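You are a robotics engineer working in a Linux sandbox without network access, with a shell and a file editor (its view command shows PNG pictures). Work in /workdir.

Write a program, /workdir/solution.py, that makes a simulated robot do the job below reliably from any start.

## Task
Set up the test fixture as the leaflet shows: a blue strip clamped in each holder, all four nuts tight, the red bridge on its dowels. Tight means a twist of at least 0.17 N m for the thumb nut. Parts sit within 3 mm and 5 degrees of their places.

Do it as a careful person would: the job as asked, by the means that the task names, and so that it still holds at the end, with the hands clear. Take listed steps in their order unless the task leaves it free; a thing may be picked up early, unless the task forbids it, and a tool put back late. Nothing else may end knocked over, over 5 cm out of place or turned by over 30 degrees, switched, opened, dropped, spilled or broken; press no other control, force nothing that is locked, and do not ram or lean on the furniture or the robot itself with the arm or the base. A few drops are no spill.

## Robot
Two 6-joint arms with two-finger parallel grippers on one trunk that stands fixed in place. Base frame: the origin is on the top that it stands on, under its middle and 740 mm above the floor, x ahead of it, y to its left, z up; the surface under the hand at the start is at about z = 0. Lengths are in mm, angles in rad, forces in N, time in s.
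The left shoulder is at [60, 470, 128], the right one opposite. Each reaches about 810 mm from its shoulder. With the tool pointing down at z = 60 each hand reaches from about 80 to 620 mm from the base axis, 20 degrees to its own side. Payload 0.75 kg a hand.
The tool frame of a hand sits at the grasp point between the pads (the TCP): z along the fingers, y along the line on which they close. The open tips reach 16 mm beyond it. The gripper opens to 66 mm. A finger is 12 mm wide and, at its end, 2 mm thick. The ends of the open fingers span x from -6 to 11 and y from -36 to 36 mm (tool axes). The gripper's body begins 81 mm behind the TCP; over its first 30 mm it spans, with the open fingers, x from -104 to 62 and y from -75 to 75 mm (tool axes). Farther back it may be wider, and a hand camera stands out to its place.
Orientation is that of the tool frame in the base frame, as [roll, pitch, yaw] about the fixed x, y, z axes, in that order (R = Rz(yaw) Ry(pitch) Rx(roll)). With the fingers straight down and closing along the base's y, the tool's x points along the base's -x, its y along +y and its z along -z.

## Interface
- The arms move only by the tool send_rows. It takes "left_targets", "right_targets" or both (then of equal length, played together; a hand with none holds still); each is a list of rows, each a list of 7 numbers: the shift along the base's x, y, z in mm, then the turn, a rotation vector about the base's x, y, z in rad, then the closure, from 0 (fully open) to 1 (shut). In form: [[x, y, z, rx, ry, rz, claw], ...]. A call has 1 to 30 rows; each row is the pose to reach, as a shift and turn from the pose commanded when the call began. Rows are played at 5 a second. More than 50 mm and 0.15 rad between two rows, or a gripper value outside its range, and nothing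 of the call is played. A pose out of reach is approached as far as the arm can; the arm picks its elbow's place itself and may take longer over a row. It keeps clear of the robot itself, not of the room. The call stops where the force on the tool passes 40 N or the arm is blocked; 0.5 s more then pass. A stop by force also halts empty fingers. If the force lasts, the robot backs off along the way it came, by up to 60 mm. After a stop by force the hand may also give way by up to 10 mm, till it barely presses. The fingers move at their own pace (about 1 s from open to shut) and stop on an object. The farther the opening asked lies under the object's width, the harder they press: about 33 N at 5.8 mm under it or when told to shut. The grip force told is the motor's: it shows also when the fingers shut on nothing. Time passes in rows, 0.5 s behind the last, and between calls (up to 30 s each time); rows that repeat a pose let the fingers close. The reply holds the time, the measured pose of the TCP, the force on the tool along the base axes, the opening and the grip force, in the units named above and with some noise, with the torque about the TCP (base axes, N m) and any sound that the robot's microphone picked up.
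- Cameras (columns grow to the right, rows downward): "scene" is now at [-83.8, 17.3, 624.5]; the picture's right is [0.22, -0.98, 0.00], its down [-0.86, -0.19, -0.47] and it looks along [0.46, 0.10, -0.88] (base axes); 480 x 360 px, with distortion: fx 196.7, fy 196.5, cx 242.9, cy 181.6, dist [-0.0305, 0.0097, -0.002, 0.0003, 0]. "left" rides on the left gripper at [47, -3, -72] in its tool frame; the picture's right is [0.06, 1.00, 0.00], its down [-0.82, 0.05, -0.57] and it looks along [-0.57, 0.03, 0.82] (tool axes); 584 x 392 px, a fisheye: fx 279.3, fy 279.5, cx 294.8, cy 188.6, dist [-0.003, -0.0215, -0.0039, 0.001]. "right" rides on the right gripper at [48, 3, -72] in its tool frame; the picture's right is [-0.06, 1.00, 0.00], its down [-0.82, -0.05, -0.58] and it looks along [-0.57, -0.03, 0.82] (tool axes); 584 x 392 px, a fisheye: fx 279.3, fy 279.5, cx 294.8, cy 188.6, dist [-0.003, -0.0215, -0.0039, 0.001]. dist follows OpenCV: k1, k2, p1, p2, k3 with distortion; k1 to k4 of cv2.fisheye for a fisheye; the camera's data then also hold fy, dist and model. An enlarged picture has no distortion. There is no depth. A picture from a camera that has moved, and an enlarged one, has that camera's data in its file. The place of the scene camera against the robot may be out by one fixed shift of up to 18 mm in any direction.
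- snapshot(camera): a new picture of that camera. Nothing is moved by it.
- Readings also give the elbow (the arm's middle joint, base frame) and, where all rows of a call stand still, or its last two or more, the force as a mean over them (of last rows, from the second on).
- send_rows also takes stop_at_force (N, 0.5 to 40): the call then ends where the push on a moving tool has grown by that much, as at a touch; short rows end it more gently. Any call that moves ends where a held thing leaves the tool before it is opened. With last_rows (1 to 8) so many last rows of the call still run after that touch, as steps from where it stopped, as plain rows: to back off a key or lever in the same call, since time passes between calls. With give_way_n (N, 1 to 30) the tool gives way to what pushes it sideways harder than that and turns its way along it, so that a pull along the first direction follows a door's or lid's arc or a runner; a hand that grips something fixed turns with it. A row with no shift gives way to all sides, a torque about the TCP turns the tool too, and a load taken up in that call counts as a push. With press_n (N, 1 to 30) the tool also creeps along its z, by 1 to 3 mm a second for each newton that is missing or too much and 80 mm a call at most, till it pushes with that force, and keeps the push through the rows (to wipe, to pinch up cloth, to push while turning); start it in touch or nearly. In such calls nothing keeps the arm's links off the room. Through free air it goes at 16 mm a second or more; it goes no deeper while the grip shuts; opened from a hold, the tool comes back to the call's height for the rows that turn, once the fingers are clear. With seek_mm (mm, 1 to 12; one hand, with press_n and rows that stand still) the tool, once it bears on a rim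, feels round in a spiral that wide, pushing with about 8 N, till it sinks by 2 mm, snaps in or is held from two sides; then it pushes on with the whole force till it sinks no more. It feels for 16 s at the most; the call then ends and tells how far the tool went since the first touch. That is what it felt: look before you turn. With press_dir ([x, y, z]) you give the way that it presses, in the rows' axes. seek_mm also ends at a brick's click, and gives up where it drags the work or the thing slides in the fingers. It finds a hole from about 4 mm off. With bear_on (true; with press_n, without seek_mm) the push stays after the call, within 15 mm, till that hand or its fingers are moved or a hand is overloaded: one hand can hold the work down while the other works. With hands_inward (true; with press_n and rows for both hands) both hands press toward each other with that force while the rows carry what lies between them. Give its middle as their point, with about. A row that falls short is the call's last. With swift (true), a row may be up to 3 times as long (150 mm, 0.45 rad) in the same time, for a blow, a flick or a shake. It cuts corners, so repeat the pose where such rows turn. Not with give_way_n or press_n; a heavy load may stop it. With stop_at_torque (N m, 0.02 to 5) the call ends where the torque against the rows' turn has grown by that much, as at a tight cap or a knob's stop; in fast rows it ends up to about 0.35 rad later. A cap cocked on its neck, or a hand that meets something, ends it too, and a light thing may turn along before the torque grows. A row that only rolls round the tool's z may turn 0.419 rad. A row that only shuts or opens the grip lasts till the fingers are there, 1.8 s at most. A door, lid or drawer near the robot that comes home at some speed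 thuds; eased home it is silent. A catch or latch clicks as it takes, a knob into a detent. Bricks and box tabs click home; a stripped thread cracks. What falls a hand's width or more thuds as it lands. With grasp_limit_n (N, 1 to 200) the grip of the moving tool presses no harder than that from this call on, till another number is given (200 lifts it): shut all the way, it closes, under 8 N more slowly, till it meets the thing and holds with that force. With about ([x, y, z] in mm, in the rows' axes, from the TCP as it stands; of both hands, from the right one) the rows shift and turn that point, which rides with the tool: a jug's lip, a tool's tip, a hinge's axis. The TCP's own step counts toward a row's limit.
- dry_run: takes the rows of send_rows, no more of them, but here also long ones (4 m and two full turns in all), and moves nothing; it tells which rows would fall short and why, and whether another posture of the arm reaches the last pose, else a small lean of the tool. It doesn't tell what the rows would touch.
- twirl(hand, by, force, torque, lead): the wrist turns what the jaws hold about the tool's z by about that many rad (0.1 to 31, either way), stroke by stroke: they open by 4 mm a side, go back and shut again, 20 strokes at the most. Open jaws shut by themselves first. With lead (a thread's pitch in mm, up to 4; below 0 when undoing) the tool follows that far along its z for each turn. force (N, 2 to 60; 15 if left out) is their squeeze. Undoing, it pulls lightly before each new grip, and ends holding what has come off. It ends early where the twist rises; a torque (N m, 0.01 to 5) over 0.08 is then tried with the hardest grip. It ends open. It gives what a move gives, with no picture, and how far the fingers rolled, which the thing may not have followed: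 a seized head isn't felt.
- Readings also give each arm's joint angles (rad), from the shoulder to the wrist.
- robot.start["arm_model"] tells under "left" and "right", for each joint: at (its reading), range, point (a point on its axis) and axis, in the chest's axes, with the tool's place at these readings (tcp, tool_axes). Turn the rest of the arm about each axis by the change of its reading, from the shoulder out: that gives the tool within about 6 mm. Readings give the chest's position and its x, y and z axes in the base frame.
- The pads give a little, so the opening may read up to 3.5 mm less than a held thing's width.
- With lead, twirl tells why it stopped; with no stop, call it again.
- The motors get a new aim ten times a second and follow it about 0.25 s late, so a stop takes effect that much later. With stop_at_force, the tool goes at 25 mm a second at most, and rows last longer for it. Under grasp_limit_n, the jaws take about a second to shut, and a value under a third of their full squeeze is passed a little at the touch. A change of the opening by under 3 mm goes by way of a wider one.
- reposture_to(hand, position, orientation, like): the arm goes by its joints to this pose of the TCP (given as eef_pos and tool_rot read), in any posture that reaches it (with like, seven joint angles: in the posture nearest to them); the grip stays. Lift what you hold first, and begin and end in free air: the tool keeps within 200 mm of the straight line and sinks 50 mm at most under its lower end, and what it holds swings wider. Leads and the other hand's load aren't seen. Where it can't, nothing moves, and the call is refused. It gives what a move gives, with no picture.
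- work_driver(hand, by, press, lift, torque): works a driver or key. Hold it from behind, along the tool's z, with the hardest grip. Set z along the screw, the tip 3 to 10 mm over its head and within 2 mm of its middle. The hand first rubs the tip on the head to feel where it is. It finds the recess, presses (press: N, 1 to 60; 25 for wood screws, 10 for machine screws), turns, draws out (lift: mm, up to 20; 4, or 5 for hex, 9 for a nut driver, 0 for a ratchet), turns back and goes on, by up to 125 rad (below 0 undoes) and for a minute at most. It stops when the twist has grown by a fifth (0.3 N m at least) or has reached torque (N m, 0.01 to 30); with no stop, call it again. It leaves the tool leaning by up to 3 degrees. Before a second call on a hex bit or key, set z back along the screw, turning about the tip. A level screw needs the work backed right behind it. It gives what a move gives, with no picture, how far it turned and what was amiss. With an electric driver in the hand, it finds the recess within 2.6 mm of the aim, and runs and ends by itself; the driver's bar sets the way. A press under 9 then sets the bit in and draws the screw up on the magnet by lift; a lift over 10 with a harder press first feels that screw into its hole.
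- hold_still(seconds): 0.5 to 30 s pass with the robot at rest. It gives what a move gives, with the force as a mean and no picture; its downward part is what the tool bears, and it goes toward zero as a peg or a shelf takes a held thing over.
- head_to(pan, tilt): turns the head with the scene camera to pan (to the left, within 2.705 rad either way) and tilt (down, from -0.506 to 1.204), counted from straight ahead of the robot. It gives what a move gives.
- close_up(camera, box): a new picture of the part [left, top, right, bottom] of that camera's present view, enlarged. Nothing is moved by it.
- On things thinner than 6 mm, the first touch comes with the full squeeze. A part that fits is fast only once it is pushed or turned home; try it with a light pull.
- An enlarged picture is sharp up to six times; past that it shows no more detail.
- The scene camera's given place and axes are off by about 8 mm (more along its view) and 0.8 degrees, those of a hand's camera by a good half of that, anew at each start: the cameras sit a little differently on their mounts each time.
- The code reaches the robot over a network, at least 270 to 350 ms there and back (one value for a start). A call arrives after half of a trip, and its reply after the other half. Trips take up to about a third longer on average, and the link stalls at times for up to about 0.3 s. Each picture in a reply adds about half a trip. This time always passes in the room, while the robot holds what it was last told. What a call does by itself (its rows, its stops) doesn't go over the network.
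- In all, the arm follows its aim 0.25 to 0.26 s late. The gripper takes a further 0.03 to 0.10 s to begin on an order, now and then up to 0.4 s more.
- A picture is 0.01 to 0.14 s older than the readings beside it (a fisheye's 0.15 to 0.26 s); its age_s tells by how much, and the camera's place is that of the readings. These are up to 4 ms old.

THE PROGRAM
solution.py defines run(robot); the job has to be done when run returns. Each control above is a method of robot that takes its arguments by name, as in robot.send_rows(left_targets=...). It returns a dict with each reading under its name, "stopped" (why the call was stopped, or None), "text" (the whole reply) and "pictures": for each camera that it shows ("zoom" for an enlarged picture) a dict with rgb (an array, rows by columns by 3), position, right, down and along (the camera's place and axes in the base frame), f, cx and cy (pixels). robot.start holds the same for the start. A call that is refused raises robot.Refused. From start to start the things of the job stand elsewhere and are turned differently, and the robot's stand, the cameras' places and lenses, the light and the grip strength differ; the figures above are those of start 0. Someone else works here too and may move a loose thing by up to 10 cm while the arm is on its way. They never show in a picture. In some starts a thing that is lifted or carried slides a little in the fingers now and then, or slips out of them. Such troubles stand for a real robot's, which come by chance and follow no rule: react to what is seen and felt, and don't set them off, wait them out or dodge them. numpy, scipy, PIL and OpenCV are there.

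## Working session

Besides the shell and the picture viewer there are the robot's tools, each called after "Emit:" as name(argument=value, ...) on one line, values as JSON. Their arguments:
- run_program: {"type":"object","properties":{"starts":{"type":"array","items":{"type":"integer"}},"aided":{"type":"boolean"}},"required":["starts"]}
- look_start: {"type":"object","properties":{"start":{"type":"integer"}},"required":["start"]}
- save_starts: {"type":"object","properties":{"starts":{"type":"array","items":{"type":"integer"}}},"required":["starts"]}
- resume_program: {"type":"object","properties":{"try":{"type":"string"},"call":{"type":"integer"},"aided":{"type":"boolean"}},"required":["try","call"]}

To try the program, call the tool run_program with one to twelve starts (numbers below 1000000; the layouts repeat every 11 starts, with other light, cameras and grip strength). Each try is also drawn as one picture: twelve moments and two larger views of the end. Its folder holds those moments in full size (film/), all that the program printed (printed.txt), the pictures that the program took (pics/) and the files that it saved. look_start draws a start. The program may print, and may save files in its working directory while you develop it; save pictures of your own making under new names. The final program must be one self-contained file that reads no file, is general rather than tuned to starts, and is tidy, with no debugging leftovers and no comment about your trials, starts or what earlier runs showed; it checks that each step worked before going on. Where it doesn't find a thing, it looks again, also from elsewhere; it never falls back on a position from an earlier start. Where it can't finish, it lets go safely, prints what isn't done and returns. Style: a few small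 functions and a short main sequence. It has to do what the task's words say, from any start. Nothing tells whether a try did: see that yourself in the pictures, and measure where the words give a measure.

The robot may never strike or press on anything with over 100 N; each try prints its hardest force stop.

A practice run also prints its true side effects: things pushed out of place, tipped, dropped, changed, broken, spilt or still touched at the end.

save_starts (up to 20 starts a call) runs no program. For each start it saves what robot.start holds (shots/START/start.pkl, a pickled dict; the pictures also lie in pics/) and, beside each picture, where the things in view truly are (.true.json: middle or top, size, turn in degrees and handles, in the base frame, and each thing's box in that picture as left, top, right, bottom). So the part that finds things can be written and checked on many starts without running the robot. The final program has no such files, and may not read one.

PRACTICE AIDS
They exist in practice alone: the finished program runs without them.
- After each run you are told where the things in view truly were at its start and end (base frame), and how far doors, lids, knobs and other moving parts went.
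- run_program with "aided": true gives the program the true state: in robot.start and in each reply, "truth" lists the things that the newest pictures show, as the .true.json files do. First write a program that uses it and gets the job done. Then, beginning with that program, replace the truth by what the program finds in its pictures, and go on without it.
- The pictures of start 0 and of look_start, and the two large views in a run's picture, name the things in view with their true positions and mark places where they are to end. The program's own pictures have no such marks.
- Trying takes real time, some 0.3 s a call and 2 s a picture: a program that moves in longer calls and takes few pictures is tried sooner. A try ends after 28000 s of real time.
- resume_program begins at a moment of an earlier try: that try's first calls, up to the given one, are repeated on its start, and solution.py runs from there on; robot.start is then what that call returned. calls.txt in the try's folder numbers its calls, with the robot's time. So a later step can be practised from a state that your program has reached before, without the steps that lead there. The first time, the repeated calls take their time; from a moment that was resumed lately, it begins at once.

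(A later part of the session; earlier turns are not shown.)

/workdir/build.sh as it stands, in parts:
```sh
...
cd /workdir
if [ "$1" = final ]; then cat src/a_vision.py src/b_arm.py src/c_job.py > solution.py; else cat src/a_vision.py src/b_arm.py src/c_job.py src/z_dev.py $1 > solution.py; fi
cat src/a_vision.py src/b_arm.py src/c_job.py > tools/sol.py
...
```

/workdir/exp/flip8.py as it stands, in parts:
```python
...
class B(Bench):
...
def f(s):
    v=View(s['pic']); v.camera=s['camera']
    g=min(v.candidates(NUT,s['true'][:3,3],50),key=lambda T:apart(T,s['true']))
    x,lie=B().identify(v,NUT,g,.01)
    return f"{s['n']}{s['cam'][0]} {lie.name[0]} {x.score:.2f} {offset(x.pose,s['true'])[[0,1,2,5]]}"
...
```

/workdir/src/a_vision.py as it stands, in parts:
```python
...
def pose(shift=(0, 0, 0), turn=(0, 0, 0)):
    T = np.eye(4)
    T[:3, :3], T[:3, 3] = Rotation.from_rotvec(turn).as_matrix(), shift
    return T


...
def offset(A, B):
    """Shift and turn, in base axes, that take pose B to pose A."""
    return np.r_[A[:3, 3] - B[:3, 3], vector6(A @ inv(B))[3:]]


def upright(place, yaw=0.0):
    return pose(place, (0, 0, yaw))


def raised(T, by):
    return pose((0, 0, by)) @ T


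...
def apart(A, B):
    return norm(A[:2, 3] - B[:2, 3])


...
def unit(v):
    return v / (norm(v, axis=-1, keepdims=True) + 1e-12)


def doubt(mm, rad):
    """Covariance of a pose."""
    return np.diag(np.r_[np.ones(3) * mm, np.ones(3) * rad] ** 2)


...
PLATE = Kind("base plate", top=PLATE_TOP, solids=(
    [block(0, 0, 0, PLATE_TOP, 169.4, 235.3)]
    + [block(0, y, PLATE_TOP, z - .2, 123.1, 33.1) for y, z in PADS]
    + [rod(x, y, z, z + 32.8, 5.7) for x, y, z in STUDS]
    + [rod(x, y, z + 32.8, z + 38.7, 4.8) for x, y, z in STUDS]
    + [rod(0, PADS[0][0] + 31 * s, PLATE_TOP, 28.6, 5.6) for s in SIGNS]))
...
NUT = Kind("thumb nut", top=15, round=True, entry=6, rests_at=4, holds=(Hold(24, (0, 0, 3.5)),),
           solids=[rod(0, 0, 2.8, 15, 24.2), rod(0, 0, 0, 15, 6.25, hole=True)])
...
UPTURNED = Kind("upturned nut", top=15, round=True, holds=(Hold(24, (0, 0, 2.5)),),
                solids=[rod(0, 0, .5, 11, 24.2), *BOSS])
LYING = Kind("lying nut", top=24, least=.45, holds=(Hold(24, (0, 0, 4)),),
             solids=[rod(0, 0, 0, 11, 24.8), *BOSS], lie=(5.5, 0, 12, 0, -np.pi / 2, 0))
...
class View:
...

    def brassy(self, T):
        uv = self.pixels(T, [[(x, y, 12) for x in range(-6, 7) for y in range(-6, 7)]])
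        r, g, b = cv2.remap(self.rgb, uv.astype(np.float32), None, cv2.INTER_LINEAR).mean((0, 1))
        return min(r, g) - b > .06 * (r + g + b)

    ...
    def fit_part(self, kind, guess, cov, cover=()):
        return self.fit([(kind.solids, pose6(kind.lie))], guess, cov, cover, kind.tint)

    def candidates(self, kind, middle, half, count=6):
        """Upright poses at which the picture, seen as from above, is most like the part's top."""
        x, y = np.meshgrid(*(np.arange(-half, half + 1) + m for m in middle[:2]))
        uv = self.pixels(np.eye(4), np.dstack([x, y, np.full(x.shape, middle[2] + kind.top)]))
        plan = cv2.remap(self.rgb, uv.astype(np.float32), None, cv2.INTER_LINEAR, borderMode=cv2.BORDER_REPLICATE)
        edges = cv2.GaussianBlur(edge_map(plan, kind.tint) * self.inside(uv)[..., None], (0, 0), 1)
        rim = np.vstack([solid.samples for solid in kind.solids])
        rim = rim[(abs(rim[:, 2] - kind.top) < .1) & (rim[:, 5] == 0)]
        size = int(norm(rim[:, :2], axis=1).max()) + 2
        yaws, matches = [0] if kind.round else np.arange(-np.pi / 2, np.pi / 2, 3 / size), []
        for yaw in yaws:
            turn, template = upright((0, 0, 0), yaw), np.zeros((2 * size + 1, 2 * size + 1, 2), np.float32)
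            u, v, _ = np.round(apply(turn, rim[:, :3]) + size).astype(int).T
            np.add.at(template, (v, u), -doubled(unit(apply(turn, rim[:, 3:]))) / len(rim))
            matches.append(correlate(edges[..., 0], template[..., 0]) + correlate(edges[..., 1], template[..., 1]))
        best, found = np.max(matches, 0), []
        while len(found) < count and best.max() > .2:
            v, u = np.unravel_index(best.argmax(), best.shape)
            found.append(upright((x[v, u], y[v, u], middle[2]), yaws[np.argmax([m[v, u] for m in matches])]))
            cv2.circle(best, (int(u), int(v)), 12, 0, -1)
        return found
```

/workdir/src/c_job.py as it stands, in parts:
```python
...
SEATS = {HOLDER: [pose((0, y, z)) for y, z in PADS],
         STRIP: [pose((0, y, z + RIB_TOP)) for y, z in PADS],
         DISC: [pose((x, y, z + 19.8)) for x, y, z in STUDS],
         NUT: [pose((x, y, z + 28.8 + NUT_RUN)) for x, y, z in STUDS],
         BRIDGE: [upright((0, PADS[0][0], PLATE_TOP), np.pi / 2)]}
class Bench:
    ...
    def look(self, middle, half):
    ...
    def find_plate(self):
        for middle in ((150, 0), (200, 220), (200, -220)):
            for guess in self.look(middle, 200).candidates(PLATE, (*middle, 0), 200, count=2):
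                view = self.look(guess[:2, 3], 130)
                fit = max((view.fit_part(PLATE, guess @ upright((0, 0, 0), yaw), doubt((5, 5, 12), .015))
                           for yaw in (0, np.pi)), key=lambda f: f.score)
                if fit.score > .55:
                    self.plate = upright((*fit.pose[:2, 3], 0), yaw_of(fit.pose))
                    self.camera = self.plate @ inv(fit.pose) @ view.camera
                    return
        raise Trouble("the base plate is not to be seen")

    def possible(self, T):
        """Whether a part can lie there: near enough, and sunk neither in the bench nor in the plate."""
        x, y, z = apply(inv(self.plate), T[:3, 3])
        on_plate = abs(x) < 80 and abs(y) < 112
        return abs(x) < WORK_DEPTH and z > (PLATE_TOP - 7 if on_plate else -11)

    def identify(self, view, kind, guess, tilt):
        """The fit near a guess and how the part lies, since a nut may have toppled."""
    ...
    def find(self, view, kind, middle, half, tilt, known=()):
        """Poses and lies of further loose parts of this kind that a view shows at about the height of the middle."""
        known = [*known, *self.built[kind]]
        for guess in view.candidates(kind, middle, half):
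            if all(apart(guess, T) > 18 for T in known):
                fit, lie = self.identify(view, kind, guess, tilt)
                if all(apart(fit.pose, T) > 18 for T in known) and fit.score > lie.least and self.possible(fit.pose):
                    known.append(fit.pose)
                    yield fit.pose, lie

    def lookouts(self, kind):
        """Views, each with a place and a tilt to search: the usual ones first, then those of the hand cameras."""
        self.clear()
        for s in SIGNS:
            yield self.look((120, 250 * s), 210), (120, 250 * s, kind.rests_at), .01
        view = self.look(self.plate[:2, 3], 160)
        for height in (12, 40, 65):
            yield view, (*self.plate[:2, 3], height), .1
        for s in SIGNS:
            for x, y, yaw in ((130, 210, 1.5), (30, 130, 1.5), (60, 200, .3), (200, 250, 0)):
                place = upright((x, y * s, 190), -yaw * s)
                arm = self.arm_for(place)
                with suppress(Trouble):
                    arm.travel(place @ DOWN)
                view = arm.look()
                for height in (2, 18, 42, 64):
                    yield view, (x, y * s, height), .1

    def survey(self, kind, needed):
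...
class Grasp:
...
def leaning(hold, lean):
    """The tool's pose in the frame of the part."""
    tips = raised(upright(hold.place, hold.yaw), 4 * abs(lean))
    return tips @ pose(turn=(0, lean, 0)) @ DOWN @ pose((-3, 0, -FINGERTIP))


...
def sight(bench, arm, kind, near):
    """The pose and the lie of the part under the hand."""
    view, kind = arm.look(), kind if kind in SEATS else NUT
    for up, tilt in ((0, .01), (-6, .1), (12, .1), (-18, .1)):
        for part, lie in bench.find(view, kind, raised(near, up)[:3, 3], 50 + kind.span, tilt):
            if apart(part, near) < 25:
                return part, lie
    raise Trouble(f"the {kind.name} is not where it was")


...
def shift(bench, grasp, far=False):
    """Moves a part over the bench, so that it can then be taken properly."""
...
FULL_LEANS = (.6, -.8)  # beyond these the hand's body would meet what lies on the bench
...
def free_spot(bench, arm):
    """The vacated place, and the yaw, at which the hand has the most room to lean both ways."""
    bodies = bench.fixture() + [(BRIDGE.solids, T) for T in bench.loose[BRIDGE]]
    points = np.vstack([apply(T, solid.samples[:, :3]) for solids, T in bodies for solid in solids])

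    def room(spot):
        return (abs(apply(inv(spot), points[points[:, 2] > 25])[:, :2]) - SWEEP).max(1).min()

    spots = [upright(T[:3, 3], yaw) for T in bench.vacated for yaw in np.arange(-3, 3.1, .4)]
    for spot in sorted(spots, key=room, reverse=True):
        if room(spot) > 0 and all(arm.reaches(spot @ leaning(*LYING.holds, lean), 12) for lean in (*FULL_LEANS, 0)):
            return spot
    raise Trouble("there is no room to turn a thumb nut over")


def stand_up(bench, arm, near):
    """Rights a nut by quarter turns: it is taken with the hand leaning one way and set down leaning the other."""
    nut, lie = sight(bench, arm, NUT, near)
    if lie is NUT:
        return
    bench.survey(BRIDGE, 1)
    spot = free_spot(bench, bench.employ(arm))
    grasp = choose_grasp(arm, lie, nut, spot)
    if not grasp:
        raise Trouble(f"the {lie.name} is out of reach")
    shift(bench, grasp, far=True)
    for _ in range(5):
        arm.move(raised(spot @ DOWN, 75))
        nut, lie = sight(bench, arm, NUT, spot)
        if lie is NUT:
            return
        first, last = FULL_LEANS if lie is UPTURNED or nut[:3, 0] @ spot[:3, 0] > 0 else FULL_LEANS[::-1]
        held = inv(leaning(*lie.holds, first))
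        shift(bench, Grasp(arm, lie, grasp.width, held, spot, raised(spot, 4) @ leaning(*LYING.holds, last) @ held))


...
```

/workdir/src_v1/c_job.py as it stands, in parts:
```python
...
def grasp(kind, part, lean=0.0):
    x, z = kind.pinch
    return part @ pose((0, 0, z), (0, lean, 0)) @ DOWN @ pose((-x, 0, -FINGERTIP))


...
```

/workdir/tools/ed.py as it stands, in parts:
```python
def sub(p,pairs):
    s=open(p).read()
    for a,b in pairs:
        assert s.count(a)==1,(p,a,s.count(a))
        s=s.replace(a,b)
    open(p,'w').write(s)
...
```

```bash
cd /workdir && cat src/b_arm.py; cat src/z_dev.py; cat exp/tumble2.py; cat tools/resume.py
```

```text
# ---------------------------------------------------------------- the arms

JOINTS = [0, 1, 3, 4, 5, 6]
OPENING = 66
FINGERTIP = 16  # beyond the tool's origin
WRIST = (0, 0, -200)
HAND_BOX = [110, 0, 480, 260]


class Trouble(Exception):
    """A step did not work."""


class Arm:
    """One arm, moved in true poses: it learns by how much its readings and its camera's mount are off."""

    def __init__(self, robot, side):
        self.robot, self.side, self.sign = robot, side, 1 if side == "left" else -1
        self.reply, self.opening = robot.start, OPENING
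        model, chest = robot.start["arm_model"][side], robot.start["chest position"]
        self.zero, self.axes = np.array(model["at"])[JOINTS], unit(np.array(model["axis"])[JOINTS])
        self.points = np.array(model["point"])[JOINTS] + chest
        self.tool = pose(np.add(model["tcp"], chest), Rotation.from_matrix(model["tool_axes"]).inv().as_rotvec())
        self.roll_axis = self.reading()[:3, 2]  # as commanded, that is without the sag
        self.given_mount, self.calibrated = None, False
        self.errors = np.zeros(15)  # of the six joints, the camera's mount and the place of the base
        self.cov = np.diag(np.repeat([.007, .04, 4, .008, 16, 1], [3, 3, 3, 3, 2, 1]) ** 2)

    def read(self, name):
        return np.array(self.reply[f"{self.side}_{name}"])

    def reading(self):
        return pose(self.read("eef_pos"), Rotation.from_euler("xyz", self.read("tool_rot")).as_rotvec())

    def chain(self, angles):
        """The tool's pose and its Jacobian."""
        T, axes, points = np.eye(4), [], []
        for axis, point, turn in zip(self.axes, self.points, angles - self.zero):
            axes.append(T[:3, :3] @ axis)
            points.append(apply(T, point))
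            T = T @ pose(point, axis * turn) @ pose(-point)
        T = T @ self.tool
        return T, np.c_[np.cross(axes, T[:3, 3] - points), axes].T

    def correction(self, angles, errors):
        """What takes a pose as read to the true one."""
        return pose(errors[12:]) @ self.chain(angles + errors[:6])[0] @ inv(self.chain(angles)[0])

    def true_pose(self, errors=None):
        errors = self.errors if errors is None else errors
        return self.correction(self.read("joint angles")[JOINTS], errors) @ self.reading()

    def reading_for(self, goal):
        angles = self.read("joint angles")[JOINTS]
        for _ in range(25):
            now, J = self.chain(angles + self.errors[:6])
            step = solve(J, offset(goal, pose(self.errors[12:]) @ now))
            angles = angles + step * .3 / max(.3, abs(step).max())
        return inv(self.correction(angles, self.errors)) @ goal

    def outward(self, T):
        """The level direction away from the shoulder."""
        return unit((T[:3, 3] - self.points[1]) * (1, 1, 0))

    def heading(self, T):
        return np.arctan2(*self.outward(T)[1::-1])

    def stretch(self, T):
        return norm(apply(T, WRIST) - self.points[1])

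    # Seeing

    def mount(self, errors):
        return self.given_mount @ pose6(errors[6:12])

    def locate(self, view):
        view.camera = self.true_pose() @ self.mount(self.errors)
        view.fingers = [(whole_fingers(self.read("finger_gap")), self.true_pose())]

    def look(self):
        view = View(self.robot.close_up(camera=self.side, box=HAND_BOX)["pictures"]["zoom"])
        self.given_mount = inv(self.reading()) @ view.camera
        self.locate(view)
        return view

    def learn(self, view, bodies, predict, cover):
        """A Kalman step from bodies whose pose before the camera should be predict(errors)."""
        self.cov[:6, :6] += np.diag(np.repeat([.0007, .0015], 3) ** 2)
        expected = predict(self.errors)
        H = np.stack([vector6(inv(expected) @ predict(self.errors + d)) / 1e-5 for d in np.eye(15) * 1e-5], 1)
        spread = H @ self.cov @ H.T
        fit = view.fit(bodies, view.camera @ expected, 1.5 * spread + doubt(.7, .003), cover)
        if fit.score < .33:
            return False
        gain = self.cov @ H.T @ inv(spread + 4 * fit.cov)
        self.errors = self.errors + gain @ vector6(inv(view.camera @ expected) @ fit.pose)
        self.cov = self.cov - gain @ (spread + 4 * fit.cov) @ gain.T
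        return True

    def learn_mount(self, view):
        view.fingers = []
        self.learn(view, [(finger_tips(OPENING), np.eye(4))], lambda errors: inv(self.mount(errors)), ())
        self.locate(view)

    def learn_place(self, view, bench, cover=()):
        def plate(errors):
            return inv(self.true_pose(errors) @ self.mount(errors)) @ bench.plate
        seen = self.learn(view, [(solids, inv(bench.plate) @ T) for solids, T in bench.fixture()], plate, cover)
        self.locate(view)
        return seen

    # Moving

    def rows_to(self, goal, step):
        """Rows along a straight line; the yaw never passes through facing away from the bench's middle."""
        inward = upright((0, 0, 0), -self.sign * np.pi / 2)
        start, end = self.reading(), self.reading_for(goal)
        a, b = (Rotation.from_matrix((inward.T @ T @ DOWN)[:3, :3]).as_euler("xyz") for T in (start, end))
        shift = end[:3, 3] - start[:3, 3]
        count = int(min(28, max(norm(shift) / step, norm(b - a) / .13))) + 1
        rows = []
        for share in np.arange(1, count + 1) / count:
            turned = inward @ pose(turn=Rotation.from_euler("xyz", a + share * (b - a)).as_rotvec()) @ DOWN
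            rows.append([*(share * shift), *offset(turned, start)[3:]])
        return rows

    def targets(self, rows):
        claw = 1 - self.opening / OPENING
        return {f"{self.side}_targets": [[float(v) for v in (*row, claw)] for row in rows]}

    def command(self, control, **arguments):
        try:
            self.reply = control(**arguments)
        except self.robot.Refused as refusal:
            raise Trouble(refusal) from None

    def send(self, rows, **options):
        """Plays rows and tells whether a twist stopped them. Any other stop is trouble."""
        self.command(self.robot.send_rows, **self.targets([*rows, rows[-1]]), **options)
        stop = self.reply["stopped"]
        self.roll_axis = self.reading()[:3, 2] if stop else apply(pose(turn=rows[-1][3:]), self.roll_axis)
        if stop and "torque" not in stop:
            raise Trouble(stop)
        return bool(stop)

    def move(self, goal, step=25):
        self.send(self.rows_to(goal, step))
        if "out of reach" in self.reply["text"] and norm(offset(goal, self.true_pose())[:3]) > 20:
            raise Trouble("the hand does not get there")

    def reposture(self, goal):
        """Commands a pose outright, so that the roll axis is known exactly."""
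        aim = self.reading_for(goal)
        self.command(self.robot.reposture_to, hand=self.side, like=self.read("joint angles").tolist(),
                     position=aim[:3, 3].tolist(),
                     orientation=Rotation.from_matrix(aim[:3, :3]).as_euler("xyz").tolist())
        self.roll_axis = aim[:3, 2]

    def sway(self, dx, dy, down=0, yaw=0):
        """A row that takes the fingertips sideways by the wrist alone, as it sticks less than the elbow."""
        lever = -self.reading()[:3, :3] @ WRIST
        tilt = np.array([dy, -dx, 0]) / (FINGERTIP - lever[2])
        return np.r_[np.cross(tilt, lever) - (0, 0, down), tilt + (0, 0, yaw)]

    def grip(self, opening):
        self.opening = opening
        self.send([np.zeros(6)])

    def open_for(self, width):
        self.grip(min(width + 14, 60))

    def rolled(self):
        """The last joint's angle, counted about the tool's z."""
        return self.read("joint angles")[-1] * (self.axes[-1] @ self.tool[:3, 2])

    def roll(self, opening, angle, **options):
        """Sets the jaws, then turns the last joint alone to that angle."""
        self.opening, by = opening, angle - self.rolled()
        turns = np.linspace(0, by, int(abs(by) / .39) + 2)
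        return self.send([(0, 0, 0, *(self.roll_axis * turn)) for turn in turns], **options)

    def reaches(self, goal, margin):
        """Whether the hand can go down to the goal, with that margin towards the shoulder."""
        if self.stretch(goal) > 565:
            return False
        nearer = pose(-margin * self.outward(goal)) @ goal
        path = *self.route(goal, 130), raised(goal, -15), raised(nearer, -15), raised(nearer, 100)
        rows = [self.rows_to(T, 50)[-1] for T in path]
        return "short" not in self.robot.dry_run(**self.targets(rows))["text"]

    def rise(self, height):
        """Goes straight up, or if that fails, aslant towards the middle of the arm's reach."""
        for aside in (0, 0, 25, 25, 0):
            now = self.true_pose()
            if now[2, 3] > height - 8:
                return
            slant = aside * np.sign(400 - self.stretch(now)) * self.outward(now)
            self.send(self.rows_to(raised(pose(slant) @ now, height - now[2, 3] + 8), step=15))
        raise Trouble("the hand does not get up")

    def route(self, goal, height):
        """Waypoints over the fixture and round the camera's mast."""
        a, b = (raised(T, max(0, height - T[2, 3])) for T in (self.true_pose(), goal))
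        ahead = [pose((140 - T[0, 3], 0, 0)) @ T for T in (a, b) if T[0, 3] < 50 and abs(T[1, 3]) < 220]
        return [*ahead, b] if norm(a[:2, 3] - b[:2, 3]) > 40 else [b]

    def travel(self, goal, height=130):
        self.rise(height)
        for waypoint in self.route(goal, height):
            self.move(waypoint)
        if goal[2, 3] < height:
            self.move(goal, step=12)

    def park(self):
        self.travel(upright((260, 400 * self.sign, 220), -.4 * self.sign) @ DOWN)


# ---- development wrapper
import pickle as _pk, time as _time, sys as _sys
np.set_printoptions(precision=2, suppress=True, linewidth=200)
_run, _fit, _N, _LOG, _ARMS, _T = run, View.fit, [0], [], {}, [0]
_DEG = np.array([1, 1, 1, 57.3, 57.3, 57.3])
_ainit = Arm.__init__
def _ai(self, robot, side):
    _ainit(self, robot, side); _ARMS[side] = self
Arm.__init__ = _ai
def _tinit(self, *a):
    Exception.__init__(self, *a); print(f"TROUBLE #{_N[0]}", *a)
Trouble.__init__ = _tinit
def _dfit(self, bodies, guess, cov, cover=(), tint=None):
    f = _fit(self, bodies, guess, cov, cover, tint)
    name = next((k.name for k in (PLATE, HOLDER, STRIP, DISC, NUT, UPTURNED, LYING, BRIDGE) if k.solids is bodies[0][0]), "fingers")
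    who = _sys._getframe(2).f_code.co_name
    if who == "trial":
        who = "find"
        if name == "lying nut" and f.score < .45: return f
    print(f"      fit {who} {name} score {f.score:.2f} size {f.size:.0f} d", offset(f.pose, guess) * _DEG, "at", f.pose[:3, 3])
    if not hasattr(self, "_im"):
        self._im, self._k, self._n = cv2.resize(self.rgb[..., ::-1], None, fx=1.5, fy=1.5, interpolation=cv2.INTER_CUBIC), 0, _N[0]
    P = self.outline(bodies, f.pose, [*cover, *self.fingers])[:, :3]
    for u in np.round((self.pixels(f.pose, P) + .5) * 1.5 - .5).astype(int):
        self._im[u[1], u[0]] = [(0, 0, 255), (0, 255, 0), (255, 0, 255), (255, 255, 0)][self._k % 4]
    self._k += 1
    cv2.imwrite(f"fit_{self._n:04d}.jpg", self._im, [cv2.IMWRITE_JPEG_QUALITY, 93])
    _LOG.append(dict(call="fit", n=self._n, name=name, camera=self.camera.copy(), guess=guess, cov=cov, fit=vars(f), who=who))
    return f
View.fit = _dfit
def _state(b):
    return dict(camera=b.camera, plate=b.plate, at_work=b.at_work and b.at_work.side, missed=list(b.missed), vacated=list(b.vacated),
                built={k.name: list(v) for k, v in b.built.items()}, loose={k.name: list(v) for k, v in b.loose.items()},
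                arms=[{k: getattr(a, k) for k in ("opening", "roll_axis", "given_mount", "calibrated", "errors")} | dict(cov=a.cov.copy()) for a in b.arms])
def _wrap_step(f):
    def g(bench, what):
        print(f"===== #{_N[0]} t{_T[0]:.0f} {f.__name__}", what.name if isinstance(what, Kind) else what[:3, 3])
        _LOG.append(dict(call="state", n=_N[0], state=_state(bench)))
        return f(bench, what)
    return g
install, tighten = _wrap_step(install), _wrap_step(tighten)
def _wrap_motion(f):
    def g(grasp, *a):
        n = _N[0]; r = f(grasp, *a)
        print(f"  > {f.__name__} {_N[0] - n} calls", offset(grasp.part(), a[0] if a else grasp.seat) * _DEG)
        return r
    return g
_ident = Bench.identify
def _di(self, *a):
    f, lie = _ident(self, *a)
    if f.score > .4: print(f"    ident {lie.name} score {f.score:.2f} at", f.pose[:3, 3], round(57.3 * yaw_of(f.pose)))
    return f, lie
Bench.identify = _di
come_down, lower = map(_wrap_motion, (come_down, lower))
class _Spy:
    def __init__(s, r): s._r, s.start, s.Refused = r, r.start, r.Refused
    def __getattr__(s, name):
        def call(**k):
            r = getattr(s._r, name)(**k); _N[0] += 1; _T[0] = r.get("time", _T[0])
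            _LOG.append(dict(call=name, n=_N[0], args=k, reply=r))
            side = next((x for x in ("left", "right") if x + "_targets" in k or k.get("hand") == x), None)
            fr = _sys._getframe(1)
            while fr.f_code.co_name in ("command", "send"): fr = fr.f_back
            who = fr.f_code.co_name
            if name == "dry_run": print(f"  #{_N[0]} dry", r["text"][:200])
            elif side:
                a = _ARMS[side]; a.reply = r; T = a.true_pose()
                print(f"  #{_N[0]} t{r['time']:.0f} {who} {side[0]}", np.array(k.get(side + "_targets", [[0] * 3])[-1][:3]).round(1), "->", T[:3, 3].round(1), Rotation.from_matrix((T @ DOWN)[:3, :3]).as_euler("xyz", degrees=True).round(1), "F", r[side + "_contact_force"], r[side + "_wrist_torque"][2], "gap", r[side + "_finger_gap"], r["stopped"] or "", *[l for l in r["text"].split("\n") if not l.startswith(("left_", "right_", "left joints", "right joints", "chest", "head", "time", "stop"))])
            else: print(f"  #{_N[0]} {name} {k.get('camera')}")
            return r
        return call
def run(robot):
    try:
        _run(_Spy(robot))
    except Exception:
        import traceback; traceback.print_exc(file=_sys.stdout)
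    finally:
        _pk.dump(dict(start=robot.start, log=_LOG), open("log.pkl", "wb"))
        print("END", _N[0], "calls", _time.process_time(), "s cpu")
        print(" " * 2500)
def truth():
    r = robot.snapshot(camera="scene")
    print("TRUTH", [(t["centre"], t["tilt"], t["yaw"]) for t in r.get("truth", []) if t["name"] == "thumb nut"])
for _ in range(4 - len(bench.built[NUT])):
    persist(install, bench, NUT); truth()
"""resume.py run n 'python body using bench' : builds a solution.py that goes on from a logged state"""
import pickle, sys, base64, subprocess, zlib
run, n, body = sys.argv[1], int(sys.argv[2]), sys.argv[3]
if body.endswith('.py'): body = open(body).read()
D = pickle.load(open(f'runs/{run}/log.pkl', 'rb'))
state = [e for e in D['log'] if e['call'] == 'state' and e['n'] <= n][-1]['state']
if 'vacated' not in state:
    S=[e['state'] for e in D['log'] if e['call']=='state' and e['n']<=n]; V=[]
    for s in S:
        for T in s['loose']['strip holder']+s['loose']['clamp disc']:
            if all(abs(T-U)[:2,3].max()>20 for U in V): V.append(T)
    state['vacated']=V; print([T[:3,3].round() for T in V])
last = [e for e in D['log'] if 'reply' in e and e['n'] <= n and 'left_eef_pos' in e['reply'] and e['call'] not in ('close_up','dry_run')][-1]['reply']
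last = {k: v for k, v in last.items() if k != 'pictures'}
start = dict(D['start']); sc = dict(start['pictures']['scene']); sc['rgb'] = sc['rgb'] * 0; start['pictures'] = {'scene': sc}
blob = base64.b64encode(zlib.compress(pickle.dumps((state, last, start)))).decode()
open('/tmp/res.py', 'w').write(f'''
import base64 as _b, zlib as _z
def _run(robot):
    state, last, robot.start = _pk.loads(_z.decompress(_b.b64decode("{blob}")))
    bench = Bench(robot)
    bench.camera, bench.plate, bench.missed = state["camera"], state["plate"], state["missed"]
    bench.vacated = state["vacated"]
    for k in SEATS: bench.built[k], bench.loose[k] = state["built"][k.name], []
    for a, s in zip(bench.arms, state["arms"]):
        vars(a).update(s); a.reply = last
        if a.side == state["at_work"]: bench.at_work = a
''' + ''.join('    ' + l + '\n' for l in body.split('\n')))
subprocess.run(['./build.sh', '/tmp/res.py'])
```

```bash
cd /workdir && grep "=====\|TROUBLE\|TRUTH\|ident.*nut\|> lower\|END" runs/023_start31/printed.txt | cut -c1-200 | head -120; ls runs/023_start31 | head -20
```

```text
===== #0 t0 install thumb nut
    ident thumb nut score 0.85 at [ -12.51 -348.73    4.03] 0
    ident lying nut score 0.60 at [ -45.73 -308.44    5.5 ] 94
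    ident thumb nut score 0.96 at [ -13.99 -347.57    6.51] 0
    ident upturned nut score 0.82 at [ -47.39 -307.7     7.8 ] 0
TROUBLE #9 a thumb nut has toppled
    ident upturned nut score 0.81 at [ -47.59 -308.31    7.91] 0
    ident upturned nut score 0.83 at [ -47.6  -307.73    8.07] 1
    ident thumb nut score 0.93 at [ -14.25 -347.81    6.1 ] 0
    ident upturned nut score 0.72 at [ -47.57 -306.54    7.33] 0
  > lower 8 calls [ 0.15 -1.9  -1.15 -0.74 -0.03  0.1 ]
    ident upturned nut score 0.73 at [  67.27 -240.18    8.42] 0
    ident thumb nut score 0.94 at [  65.11 -238.71    2.75] 0
TROUBLE #82 a thumb nut has toppled
===== #84 t1096 install thumb nut
    ident thumb nut score 0.86 at [  66.36 -239.46    3.17] 0
    ident thumb nut score 0.84 at [ -12.49 -348.9     3.98] 0
    ident upturned nut score 0.89 at [  66.43 -238.17    4.48] 0
TROUBLE #93 a thumb nut has toppled
    ident upturned nut score 0.85 at [  66.6  -238.84    6.03] 0
    ident upturned nut score 0.89 at [  66.46 -238.26    5.08] 0
    ident upturned nut score 0.86 at [  66.29 -240.11    6.48] 1
  > lower 8 calls [ 0.02 -1.53  0.77 -0.52 -0.17  0.04]
    ident upturned nut score 0.74 at [  67.43 -236.79    8.68] 0
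    ident upturned nut score 0.79 at [  64.59 -235.62    6.17] 0
    ident thumb nut score 0.94 at [  64.8  -235.57    1.44] 0
TROUBLE #170 a thumb nut has toppled
===== #172 t1197 install thumb nut
    ident thumb nut score 0.86 at [  66.17 -236.06    3.13] 0
    ident thumb nut score 0.85 at [ -12.5  -348.88    3.97] 0
    ident thumb nut score 0.85 at [ -14.42 -347.98    6.05] 0
    ident thumb nut score 0.79 at [ -14.35 -347.14    5.89] 0
  > lower 4 calls [ 0.56  0.07 -0.2  -0.28 -1.08  0.05]
TRUTH [([180.0, 102.0, 64.0], 0, -120.0), ([80.0, 102.0, 64.0], 0, -108.0), ([71.0, -230.0, 12.0], 180, -77.0), ([180.0, -8.0, 86.0], 0, -143.0)]
===== #221 t1261 install thumb nut
    ident upturned nut score 0.85 at [  67.71 -234.54    4.66] 0
TROUBLE #227 a thumb nut has toppled
    ident upturned nut score 0.85 at [  67.18 -235.31    5.25] 0
    ident upturned nut score 0.89 at [  66.65 -234.52    5.22] 0
    ident upturned nut score 0.86 at [  66.78 -236.47    6.82] 0
  > lower 6 calls [-0.85 -3.35  5.24 -0.79 -0.04  0.06]
    ident upturned nut score 0.73 at [  66.77 -239.58    9.55] 0
    ident upturned nut score 0.81 at [  64.3  -237.85    6.42] 0
    ident thumb nut score 0.93 at [  64.22 -237.93    2.2 ] 0
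TROUBLE #320 a thumb nut has toppled
===== #322 t1359 install thumb nut
    ident thumb nut score 0.87 at [  65.1  -239.02    3.03] 0
    ident lying nut score 0.51 at [355.3  164.55   1.09] 156
    ident thumb nut score 0.48 at [312.03 183.09  45.57] 0
    ident thumb nut score 0.40 at [371.17 225.17   0.37] 0
    ident lying nut score 0.62 at [437.45 272.07  79.23] 178
    ident thumb nut score 0.88 at [180.51  10.67  64.22] 0
    ident thumb nut score 0.42 at [83.49 38.21 66.47] 0
    ident thumb nut score 0.48 at [171.67 -75.86  63.53] 0
TROUBLE #345 the thumb nut is not where it was
===== #347 t1418 install thumb nut
    ident upturned nut score 0.85 at [  65.02 -239.14    6.82] 0
TROUBLE #353 a thumb nut has toppled
    ident upturned nut score 0.86 at [  66.6  -238.97    5.13] 0
    ident upturned nut score 0.90 at [  65.62 -237.4     5.66] 0
    ident upturned nut score 0.87 at [  65.67 -239.37    6.91] 0
  > lower 7 calls [-0.15 -0.06  3.99 -0.26  0.05  0.07]
    ident upturned nut score 0.73 at [  67.12 -236.51    8.97] -1
    ident thumb nut score 0.92 at [  64.69 -234.63    3.53] 0
TROUBLE #445 a thumb nut has toppled
===== #447 t1512 install thumb nut
    ident thumb nut score 0.87 at [  65.64 -236.06    3.16] 0
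    ident lying nut score 0.51 at [355.98 164.66   0.83] 156
    ident thumb nut score 0.47 at [312.19 183.49  45.83] 0
    ident thumb nut score 0.49 at [300.57 176.02  39.54] 0
    ident thumb nut score 0.41 at [358.19 226.92  14.32] 0
    ident lying nut score 0.60 at [437.61 272.25  79.15] 179
    ident lying nut score 0.47 at [175.5  105.25  51.  ] 82
    ident thumb nut score 0.84 at [178.69  12.74  64.38] 0
    ident thumb nut score 0.46 at [170.24 -75.31  64.28] 0
TROUBLE #469 the thumb nut is not where it was
===== #471 t1573 install thumb nut
    ident upturned nut score 0.75 at [  64.16 -234.53    5.91] 0
TROUBLE #477 a thumb nut has toppled
    ident upturned nut score 0.78 at [  65.51 -235.03    8.38] 0
    ident upturned nut score 0.90 at [  66.09 -234.7     5.9 ] 0
    ident upturned nut score 0.86 at [  66.05 -236.48    7.33] 1
  > lower 7 calls [-0.17 -1.92  1.69 -0.77  0.25 -0.05]
    ident upturned nut score 0.72 at [  67.26 -236.89    9.19] 0
    ident thumb nut score 0.91 at [  64.9  -235.11    3.46] 0
TROUBLE #568 a thumb nut has toppled
===== #570 t1666 install thumb nut
    ident thumb nut score 0.87 at [  65.62 -236.46    3.37] 0
    ident lying nut score 0.51 at [355.78 164.99   1.11] 156
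    ident thumb nut score 0.47 at [308.87 184.83  48.83] 0
    ident thumb nut score 0.42 at [ 50.45 154.67   0.68] 1
    ident lying nut score 0.61 at [437.62 272.31  79.08] 179
    ident thumb nut score 0.64 at [175.78 108.28  61.56] 0
    ident thumb nut score 0.45 at [177.01 -55.83  43.8 ] 0
    ident thumb nut score 0.89 at [180.43  10.73  64.18] 0
    ident thumb nut score 0.47 at [171.16 -76.4   63.99] 0
    ident thumb nut score 0.42 at [83.2  38.58 66.26] 0
    ident thumb nut score 0.44 at [ 49.71 -78.11  37.85] 0
    ident thumb nut score 0.48 at [ 68.08 -61.16  59.78] 0
    ident lying nut score 0.49 at [68.75 66.51 71.83] -97
TROUBLE #598 the thumb nut is not where it was
===== #600 t1746 install thumb nut
TROUBLE #606 the thumb nut is not where it was
===== #608 t1760 install thumb nut
    ident upturned nut score 0.79 at [  66.   -237.64    8.78] 0
TROUBLE #614 a thumb nut has toppled
    ident upturned nut score 0.84 at [  66.32 -235.15    6.09] 0
    ident upturned nut score 0.89 at [  66.11 -235.07    5.49] 0
    ident upturned nut score 0.86 at [  65.95 -236.94    7.06] 1
  > lower 7 calls [-0.5  -2.83  4.12 -0.78  0.08 -0.28]
    ident upturned nut score 0.80 at [  65.49 -238.83    7.91] 0
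    ident upturned nut score 0.90 at [  64.74 -237.25    6.2 ] 0
    ident upturned nut score 0.92 at [  64.91 -237.24    6.21] 0
  > lower 9 calls [-1.14  3.65  4.42  1.21  0.65 -0.41]
    ident lying nut score 0.58 at [  63.17 -232.17    6.03] 103
TROUBLE #727 the thumb nut is not where it was
===== #729 t1895 install thumb nut
    ident lying nut score 0.70 at [  63.42 -233.81    3.51] 107
    ident lying nut score 0.51 at [355.73 165.29   1.28] 156
    ident lying nut score 0.59 at [438.39 272.25  78.82] 179
calls.txt
film
film.png
fit_0002.jpg
fit_0003.jpg
fit_0009.jpg
fit_0012.jpg
fit_0015.jpg
fit_0055.jpg
fit_0057.jpg
fit_0078.jpg
fit_0082.jpg
fit_0086.jpg
fit_0087.jpg
fit_0093.jpg
fit_0096.jpg
fit_0099.jpg
fit_0139.jpg
fit_0141.jpg
fit_0164.jpg
```

```bash
cd /workdir && cat > /tmp/e.py <<'EOF'
from ed import *
sub('src/c_job.py', [
('''        known = [*known, *self.built[kind]]
        for guess in view.candidates(kind, middle, half):
            if all(apart(guess, T) > 18 for T in known):
                fit, lie = self.identify(view, kind, guess, tilt)
                if all(apart(fit.pose, T) > 18 for T in known) and fit.score > lie.least and self.possible(fit.pose):
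                    known.append(fit.pose)
                    yield fit.pose, lie
''', '''        def new(T):
            return all(apart(T, other) > 18 and view.across(T, other) > 12 for other in known)

        known = [*known, *self.built[kind]]
        for guess in filter(new, view.candidates(kind, middle, half)):
            fit, lie = self.identify(view, kind, guess, tilt)
            if new(fit.pose) and fit.score > lie.least and self.possible(fit.pose):
                known.append(fit.pose)
                yield fit.pose, lie
'''),
('''    view, kind = arm.look(), kind if kind in SEATS else NUT
    for up''', '''    view = arm.look()
    if kind in (UPTURNED, LYING):
        return view.fit_either_way(kind, near, doubt(2.5, (.01, .01, .1))).pose, kind
    for up'''),
('''                fit = max((view.fit_part(PLATE, guess @ upright((0, 0, 0), yaw), doubt((5, 5, 12), .015))
                           for yaw in (0, np.pi)), key=lambda f: f.score)
''', '''                fit = view.fit_either_way(PLATE, guess, doubt((5, 5, 12), .015))
'''),
('''    spots = [upright(T[:3, 3], yaw) for T in bench.vacated for yaw in np.arange(-3, 3.1, .4)]
''', '''    places = [T[:3, 3] for T in bench.vacated if all(apart(T, nut) > 45 for nut in bench.loose[NUT])]
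    spots = [upright(place, yaw) for place in places for yaw in np.arange(-3, 3.1, .4)]
'''),
('''        first, last = FULL_LEANS if lie is UPTURNED or nut[:3, 0] @ spot[:3, 0] > 0 else FULL_LEANS[::-1]
        held = inv(leaning(*lie.holds, first))
        shift(bench, Grasp(arm, lie, grasp.width, held, spot, raised(spot, 4) @ leaning(*LYING.holds, last) @ held))
''', '''        held, last = inv(leaning(*lie.holds, FULL_LEANS[0])), raised(spot, 4) @ leaning(*LYING.holds, FULL_LEANS[1])
        shift(bench, Grasp(arm, lie, grasp.width, held, pose((*offset(nut, spot)[:2], 0)) @ spot, last @ held))
'''),
])
sub('src/a_vision.py', [
('''    def brassy(self, T):''', '''    def across(self, A, B):
        """How far B is from the line of sight through A."""
        eye = self.camera[:3, 3]
        return norm(np.cross(unit(A[:3, 3] - eye), B[:3, 3] - eye))

    def brassy(self, T):'''),
('''    def candidates(self''', '''    def fit_either_way(self, kind, guess, cov):
        fits = (self.fit_part(kind, guess @ upright((0, 0, 0), yaw), cov) for yaw in (0, np.pi))
        return max(fits, key=lambda fit: fit.score)

    def candidates(self'''),
])
EOF
PYTHONPATH=tools python3 /tmp/e.py && sed -n '/^===== #608/,$p' runs/023_start31/printed.txt | grep -v "dry\|step_down" | sed -n '/#68[0-9]/,$p' | cut -c1-190 | head -90; cat exp/flip8.py
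```

```text
  #682 t1817 grip r [0. 0. 0.] -> [  65.7 -233.8   25.7] [-0.3 -0.  89. ] F [-1.2, 1.5, 6.5] 0.06 gap 23.6 
  #683 t1818 pick r [0.2 7.4 8. ] -> [  65.7 -233.    26.9] [-0.2 -0.2 88.6] F [0.1, 0.0, -6.5] -0.07 gap 23.6 
  #684 t1821 rise r [ -0.6   0.6 110.7] -> [  64.8 -229.6  137. ] [-0.4 -0.3 88.5] F [0.4, 0.6, -6.3] -0.02 gap 23.6 
  #685 t1822 move r [ 1.6 -2.9 -6.5] -> [  67.1 -229.1  135.6] [-0.1 -0.8 89. ] F [-0.3, 8.1, 0.9] 0.04 gap 23.6 
  #686 t1824 move r [ -0.4  -3.8 -81.4] -> [  67.2 -232.9   56.8] [-0.1 -1.2 88.6] F [-0.6, 2.2, 5.1] 0.02 gap 23.6 
  #687 t1826 move r [ -0.8   0.3 -13. ] -> [  66.7 -232.    43.6] [-0.   0.2 88.1] F [0.3, 2.4, 5.2] -0.01 gap 23.6 
  #694 t1835 lower r [0. 0. 6.] -> [  65.9 -235.1   27.7] [ 0.1  0.8 88.2] F [0.1, -0.2, -2.5] 0.05 gap 23.6 
  > lower 7 calls [-0.5  -2.83  4.12 -0.78  0.08 -0.28]
  #695 t1837 grip r [0. 0. 0.] -> [  65.4 -235.6   27.8] [ 0.4  0.9 88.2] F [0.3, 0.7, -3.5] -0.08 gap 38.5 
  #696 t1839 move r [-0.4  0.3 54.5] -> [  65.8 -236.4   79.4] [ 0.3  1.5 88.3] F [0.0, 1.0, -6.0] 0.01 gap 38.5 
  #697 t1841 move r [0.6 0.9 0.7] -> [  66.2 -232.7   83.2] [  0.1  -0.2 103.1] F [0.4, 7.1, 1.2] -0.06 gap 38.5 
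  #698 close_up right
      fit find thumb nut score 0.79 size 277 d [-0.04 -0.23 -1.14 -0.02 -0.03  0.04] at [  65.27 -238.72    4.03]
      fit find thumb nut score 0.80 size 281 d [ 0.8  -0.45 -0.57 -0.39 -3.17  0.41] at [  66.11 -238.95    4.59]
      fit find upturned nut score 0.80 size 383 d [ 0.19 -0.34  2.74 -0.29 -1.32  0.11] at [  65.49 -238.83    7.91]
    ident upturned nut score 0.80 at [  65.49 -238.83    7.91] 0
  #699 t1844 rise r [-0.2  0.3 54.5] -> [  65.9 -234.8  134.3] [  0.2   0.1 103.2] F [0.7, 0.5, -7.4] -0.03 gap 38.5 
  #700 t1846 move r [-1.8 10.2 -3.2] -> [  63.3 -222.9  134.3] [  0.3  33.7 103.3] F [0.8, -9.6, -2.0] -0.05 gap 38.5 
  #701 t1848 move r [  0.3  -1.5 -42.5] -> [  64.4 -221.2   94.7] [ -0.3  33.9 103.1] F [0.1, 1.8, 4.6] -0.05 gap 38.5 
  #702 close_up right
      fit find thumb nut score 0.94 size 206 d [ 0.44 -0.55 -1.6  -0.17 -0.01  0.  ] at [  64.75 -237.04    3.56]
      fit find thumb nut score 0.94 size 190 d [ 0.32 -0.89 -1.36 -1.93  0.47 -0.  ] at [  64.62 -237.38    3.8 ]
      fit find upturned nut score 0.90 size 295 d [ 0.43 -0.76  1.04 -0.77 -0.06 -0.06] at [  64.74 -237.25    6.2 ]
    ident upturned nut score 0.90 at [  64.74 -237.25    6.2 ] 0
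  #703 t1851 move r [ -2.3  -5.  -41.7] -> [  62.5 -225.6   52.7] [ -0.2  34.2 103.2] F [0.6, 3.3, 3.7] 0.04 gap 38.5 
  #704 close_up right
      fit find thumb nut score 0.90 size 258 d [ 0.   -0.86 -3.76 -0.27 -0.06 -0.  ] at [  64.74 -237.11    2.44]
      fit find thumb nut score 0.90 size 223 d [-0.06 -0.47 -3.37  0.9   0.11  0.  ] at [  64.67 -236.73    2.83]
      fit find upturned nut score 0.92 size 341 d [ 0.17 -0.99  0.01 -0.92 -1.2   0.09] at [  64.91 -237.24    6.21]
    ident upturned nut score 0.92 at [  64.91 -237.24    6.21] 0
  #705 t1854 move r [ -0.2  -0.5 -18. ] -> [  61.8 -228.    34.5] [ -0.1  34.6 102.8] F [-0.1, -0.2, 4.1] -0.01 gap 38.5 
  > come_down 2 calls [ 0.06  0.63  0.79  0.5  -0.1   0.15]
  #708 t1858 grip r [0. 0. 0.] -> [  62.2 -226.1   22.2] [ -0.2  34.2 103.1] F [-0.3, -3.3, 4.0] -0.03 gap 23.8 
  #709 t1859 pick r [0.1 7.3 3.2] -> [  62.5 -223.2   22.3] [ -0.5  33.2 103. ] F [-1.0, 3.0, -1.0] -0.07 gap 23.8 
  #710 t1862 move r [  7.3 -20.6  25.6] -> [  67.9 -239.4   53. ] [ -0.1 -47.1 102.9] F [0.4, 4.7, 1.3] -0.06 gap 23.8 
  #719 t1874 lower r [-0.  0.  6.] -> [  67.4 -241.3   33.7] [  0.5 -47.2 102.3] F [4.3, 4.3, -5.7] 0.04 gap 23.7 
  > lower 9 calls [-1.14  3.65  4.42  1.21  0.65 -0.41]
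  #720 t1876 grip r [0. 0. 0.] -> [  66.5 -241.5   33.7] [  0.1 -47.  102.9] F [4.4, 3.1, -3.2] 0.23 gap 38.2 
  #721 t1878 move r [-0.7  1.1 54.4] -> [  65.9 -244.4   82.1] [  0.5 -46.6 102.3] F [-2.8, 0.9, -6.4] -0.21 gap 38.2 
  #722 t1881 move r [-0.7  7.7 -1.4] -> [  68.2 -234.4   85.8] [ -0.   -0.6 103. ] F [-0.1, -8.2, -2.7] -0.07 gap 38.2 
  #723 close_up right
      fit find thumb nut score 0.56 size 280 d [ 0.44 -1.5   6.14 -0.21  0.07  0.01] at [  63.74 -233.99   11.31]
      fit find thumb nut score 0.64 size 284 d [ 1.23 -4.66  7.   -9.62 -1.94 -0.05] at [  64.53 -237.15   12.17]
      fit find upturned nut score 0.50 size 391 d [ 1.13 -3.8  10.57 -8.66 -3.83  0.56] at [  64.43 -236.29   15.74]
      fit find lying nut score 0.46 size 254 d [  4.95   2.48   3.    -0.12   0.21 -11.96] at [  68.26 -230.01    8.16]
      fit find lying nut score 0.58 size 304 d [-0.09  0.33  0.89  0.11  0.   12.23] at [  63.21 -232.16    6.05]
      fit find lying nut score 0.58 size 303 d [ -0.13   0.33   0.86   0.1    0.07 -17.01] at [  63.17 -232.17    6.03]
      fit find lying nut score 0.46 size 231 d [ -3.92  -5.79   3.25   0.09  -0.09 -11.18] at [  59.38 -238.28    8.41]
      fit find lying nut score 0.53 size 231 d [-0.21  0.61 -0.07 -0.    0.   12.48] at [  63.1  -231.89    5.09]
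      fit find lying nut score 0.52 size 234 d [ -0.2    0.47   0.12  -0.    -0.03 -16.47] at [  63.11 -232.02    5.29]
    ident lying nut score 0.58 at [  63.17 -232.17    6.03] 103
  #724 t1887 rise r [-0.2  0.3 51.8] -> [  68.1 -234.8  132.2] [  0.3   0.5 103.5] F [0.1, 0.0, -7.3] -0.02 gap 38.2 
  #725 t1889 move r [-4.  10.2 -1.1] -> [  64.3 -223.   135.3] [ -0.3  33.4 102.9] F [0.8, -8.8, -2.0] -0.01 gap 38.2 
  #726 t1891 move r [ -0.7  -1.4 -42. ] -> [  64.4 -221.6   96.2] [ -0.1  33.8 103.2] F [0.4, 1.2, 4.9] 0.02 gap 38.2 
  #727 close_up right
TROUBLE #727 the thumb nut is not where it was
  #728 t1892 grip r [0. 0. 0.] -> [  64.3 -221.8   95.9] [ -0.1  33.8 103.2] F [0.7, 1.1, 3.9] 0.05 gap 38.2 
  #729 t1895 move r [ 0.1  0.2 54.7] -> [  63.2 -223.2  142.5] [  0.2  35.3 103.2] F [0.4, 0.3, -6.3] -0.04 gap 38.2 
===== #729 t1895 install thumb nut
  #730 t1898 move r [ 193.4 -174.1   75.9] -> [ 258.4 -397.6  223.5] [-0.5  0.  23.1] F [-0.4, 1.0, -5.1] 0.01 gap 38.2 
  #731 close_up scene
      fit find thumb nut score 0.00 size 0 d [0. 0. 0. 0. 0. 0.] at [200. 107.   4.]
      fit find thumb nut score 0.00 size 0 d [0. 0. 0. 0. 0. 0.] at [200. 107.   4.]
      fit find upturned nut score 0.00 size 0 d [0. 0. 0. 0. 0. 0.] at [200. 107.   4.]
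      fit find thumb nut score 0.00 size 0 d [0. 0. 0. 0. 0. 0.] at [ 90. 106.   4.]
      fit find thumb nut score 0.00 size 0 d [0. 0. 0. 0. 0. 0.] at [ 90. 106.   4.]
      fit find upturned nut score 0.00 size 0 d [0. 0. 0. 0. 0. 0.] at [ 90. 106.   4.]
  #732 close_up scene
      fit find thumb nut score 0.00 size 0 d [0. 0. 0. 0. 0. 0.] at [214. -14.   4.]
      fit find thumb nut score 0.00 size 0 d [0. 0. 0. 0. 0. 0.] at [214. -14.   4.]
      fit find upturned nut score 0.00 size 0 d [0. 0. 0. 0. 0. 0.] at [214. -14.   4.]
      fit find thumb nut score 0.52 size 120 d [ 0.21  0.62  0.26  0.02 -0.05  0.02] at [  63.21 -233.38    4.26]
      fit find thumb nut score 0.52 size 120 d [ 0.78  0.82  0.03  1.14 -2.83  0.07] at [  63.78 -233.18    4.03]
      fit find upturned nut score 0.46 size 182 d [ 1.18 -0.25  1.41  3.02 -1.83 -0.02] at [  64.18 -234.25    5.41]
      fit find lying nut score 0.69 size 106 d [ 0.55  0.09 -1.   -0.09  0.01  9.42] at [  63.55 -233.91    3.  ]
      fit find lying nut score 0.70 size 106 d [  0.42   0.19  -0.49  -0.09  -0.04 -12.68] at [  63.42 -233.81    3.51]
      fit find lying nut score 0.54 size 142 d [ 0.74 -0.41 -1.34 -0.12  0.01  8.54] at [  63.74 -234.41    2.66]
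      fit find lying nut score 0.51 size 145 d [  0.6   -0.45  -0.93  -0.08  -0.04 -11.01] at [  63.6  -234.45    3.07]
    ident lying nut score 0.70 at [  63.42 -233.81    3.51] 107
  #733 close_up scene
      fit find thumb nut score 0.00 size 0 d [0. 0. 0. 0. 0. 0.] at [195.67 105.44  12.  ]
      fit find thumb nut score 0.00 size 0 d [0. 0. 0. 0. 0. 0.] at [195.67 105.44  12.  ]
      fit find upturned nut score 0.00 size 0 d [0. 0. 0. 0. 0. 0.] at [195.67 105.44  12.  ]
      fit find thumb nut score 0.00 size 0 d [0. 0. 0. 0. 0. 0.] at [208.67 -13.56  12.  ]
      fit find thumb nut score 0.00 size 0 d [0. 0. 0. 0. 0. 0.] at [208.67 -13.56  12.  ]
      fit find upturned nut score 0.00 size 0 d [0. 0. 0. 0. 0. 0.] at [208.67 -13.56  12.  ]
      fit find thumb nut score 0.00 size 0 d [0. 0. 0. 0. 0. 0.] at [194.67 -13.56  40.  ]
      fit find thumb nut score 0.00 size 0 d [0. 0. 0. 0. 0. 0.] at [194.67 -13.56  40.  ]
      fit find upturned nut score 0.00 size 0 d [0. 0. 0. 0. 0. 0.] at [194.67 -13.56  40.  ]
  #734 t1908 move l [-132.5 -196.7  -38.8] -> [129.5 213.6 190.3] [ -0.2   0.4 -85.7] F [-2.6, 6.3, -2.4] 0.03 gap 37.8 
import os; os.environ['OMP_NUM_THREADS']='1'; os.environ['OPENBLAS_NUM_THREADS']='1'
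import sys,pickle,time; sys.path.insert(0,'tools')
from sol import *
cv2.setNumThreads(1)
np.set_printoptions(precision=1,suppress=True,linewidth=200)
from multiprocessing import Pool
S=pickle.load(open('tmp/lieset.pkl','rb'))
class B(Bench):
    def __init__(s): pass
    def fixture(s): return []
def f(s):
    v=View(s['pic']); v.camera=s['camera']
    g=min(v.candidates(NUT,s['true'][:3,3],50),key=lambda T:apart(T,s['true']))
    x,lie=B().identify(v,NUT,g,.01)
    return f"{s['n']}{s['cam'][0]} {lie.name[0]} {x.score:.2f} {offset(x.pose,s['true'])[[0,1,2,5]]}"
with Pool() as p: print(' | '.join(p.map(f,S)))
R=pickle.load(open('/workdir/tmp/flip6.pkl','rb'))
print([(r,n) for r,n,F in R if F[:3,0].max()<.71])
```

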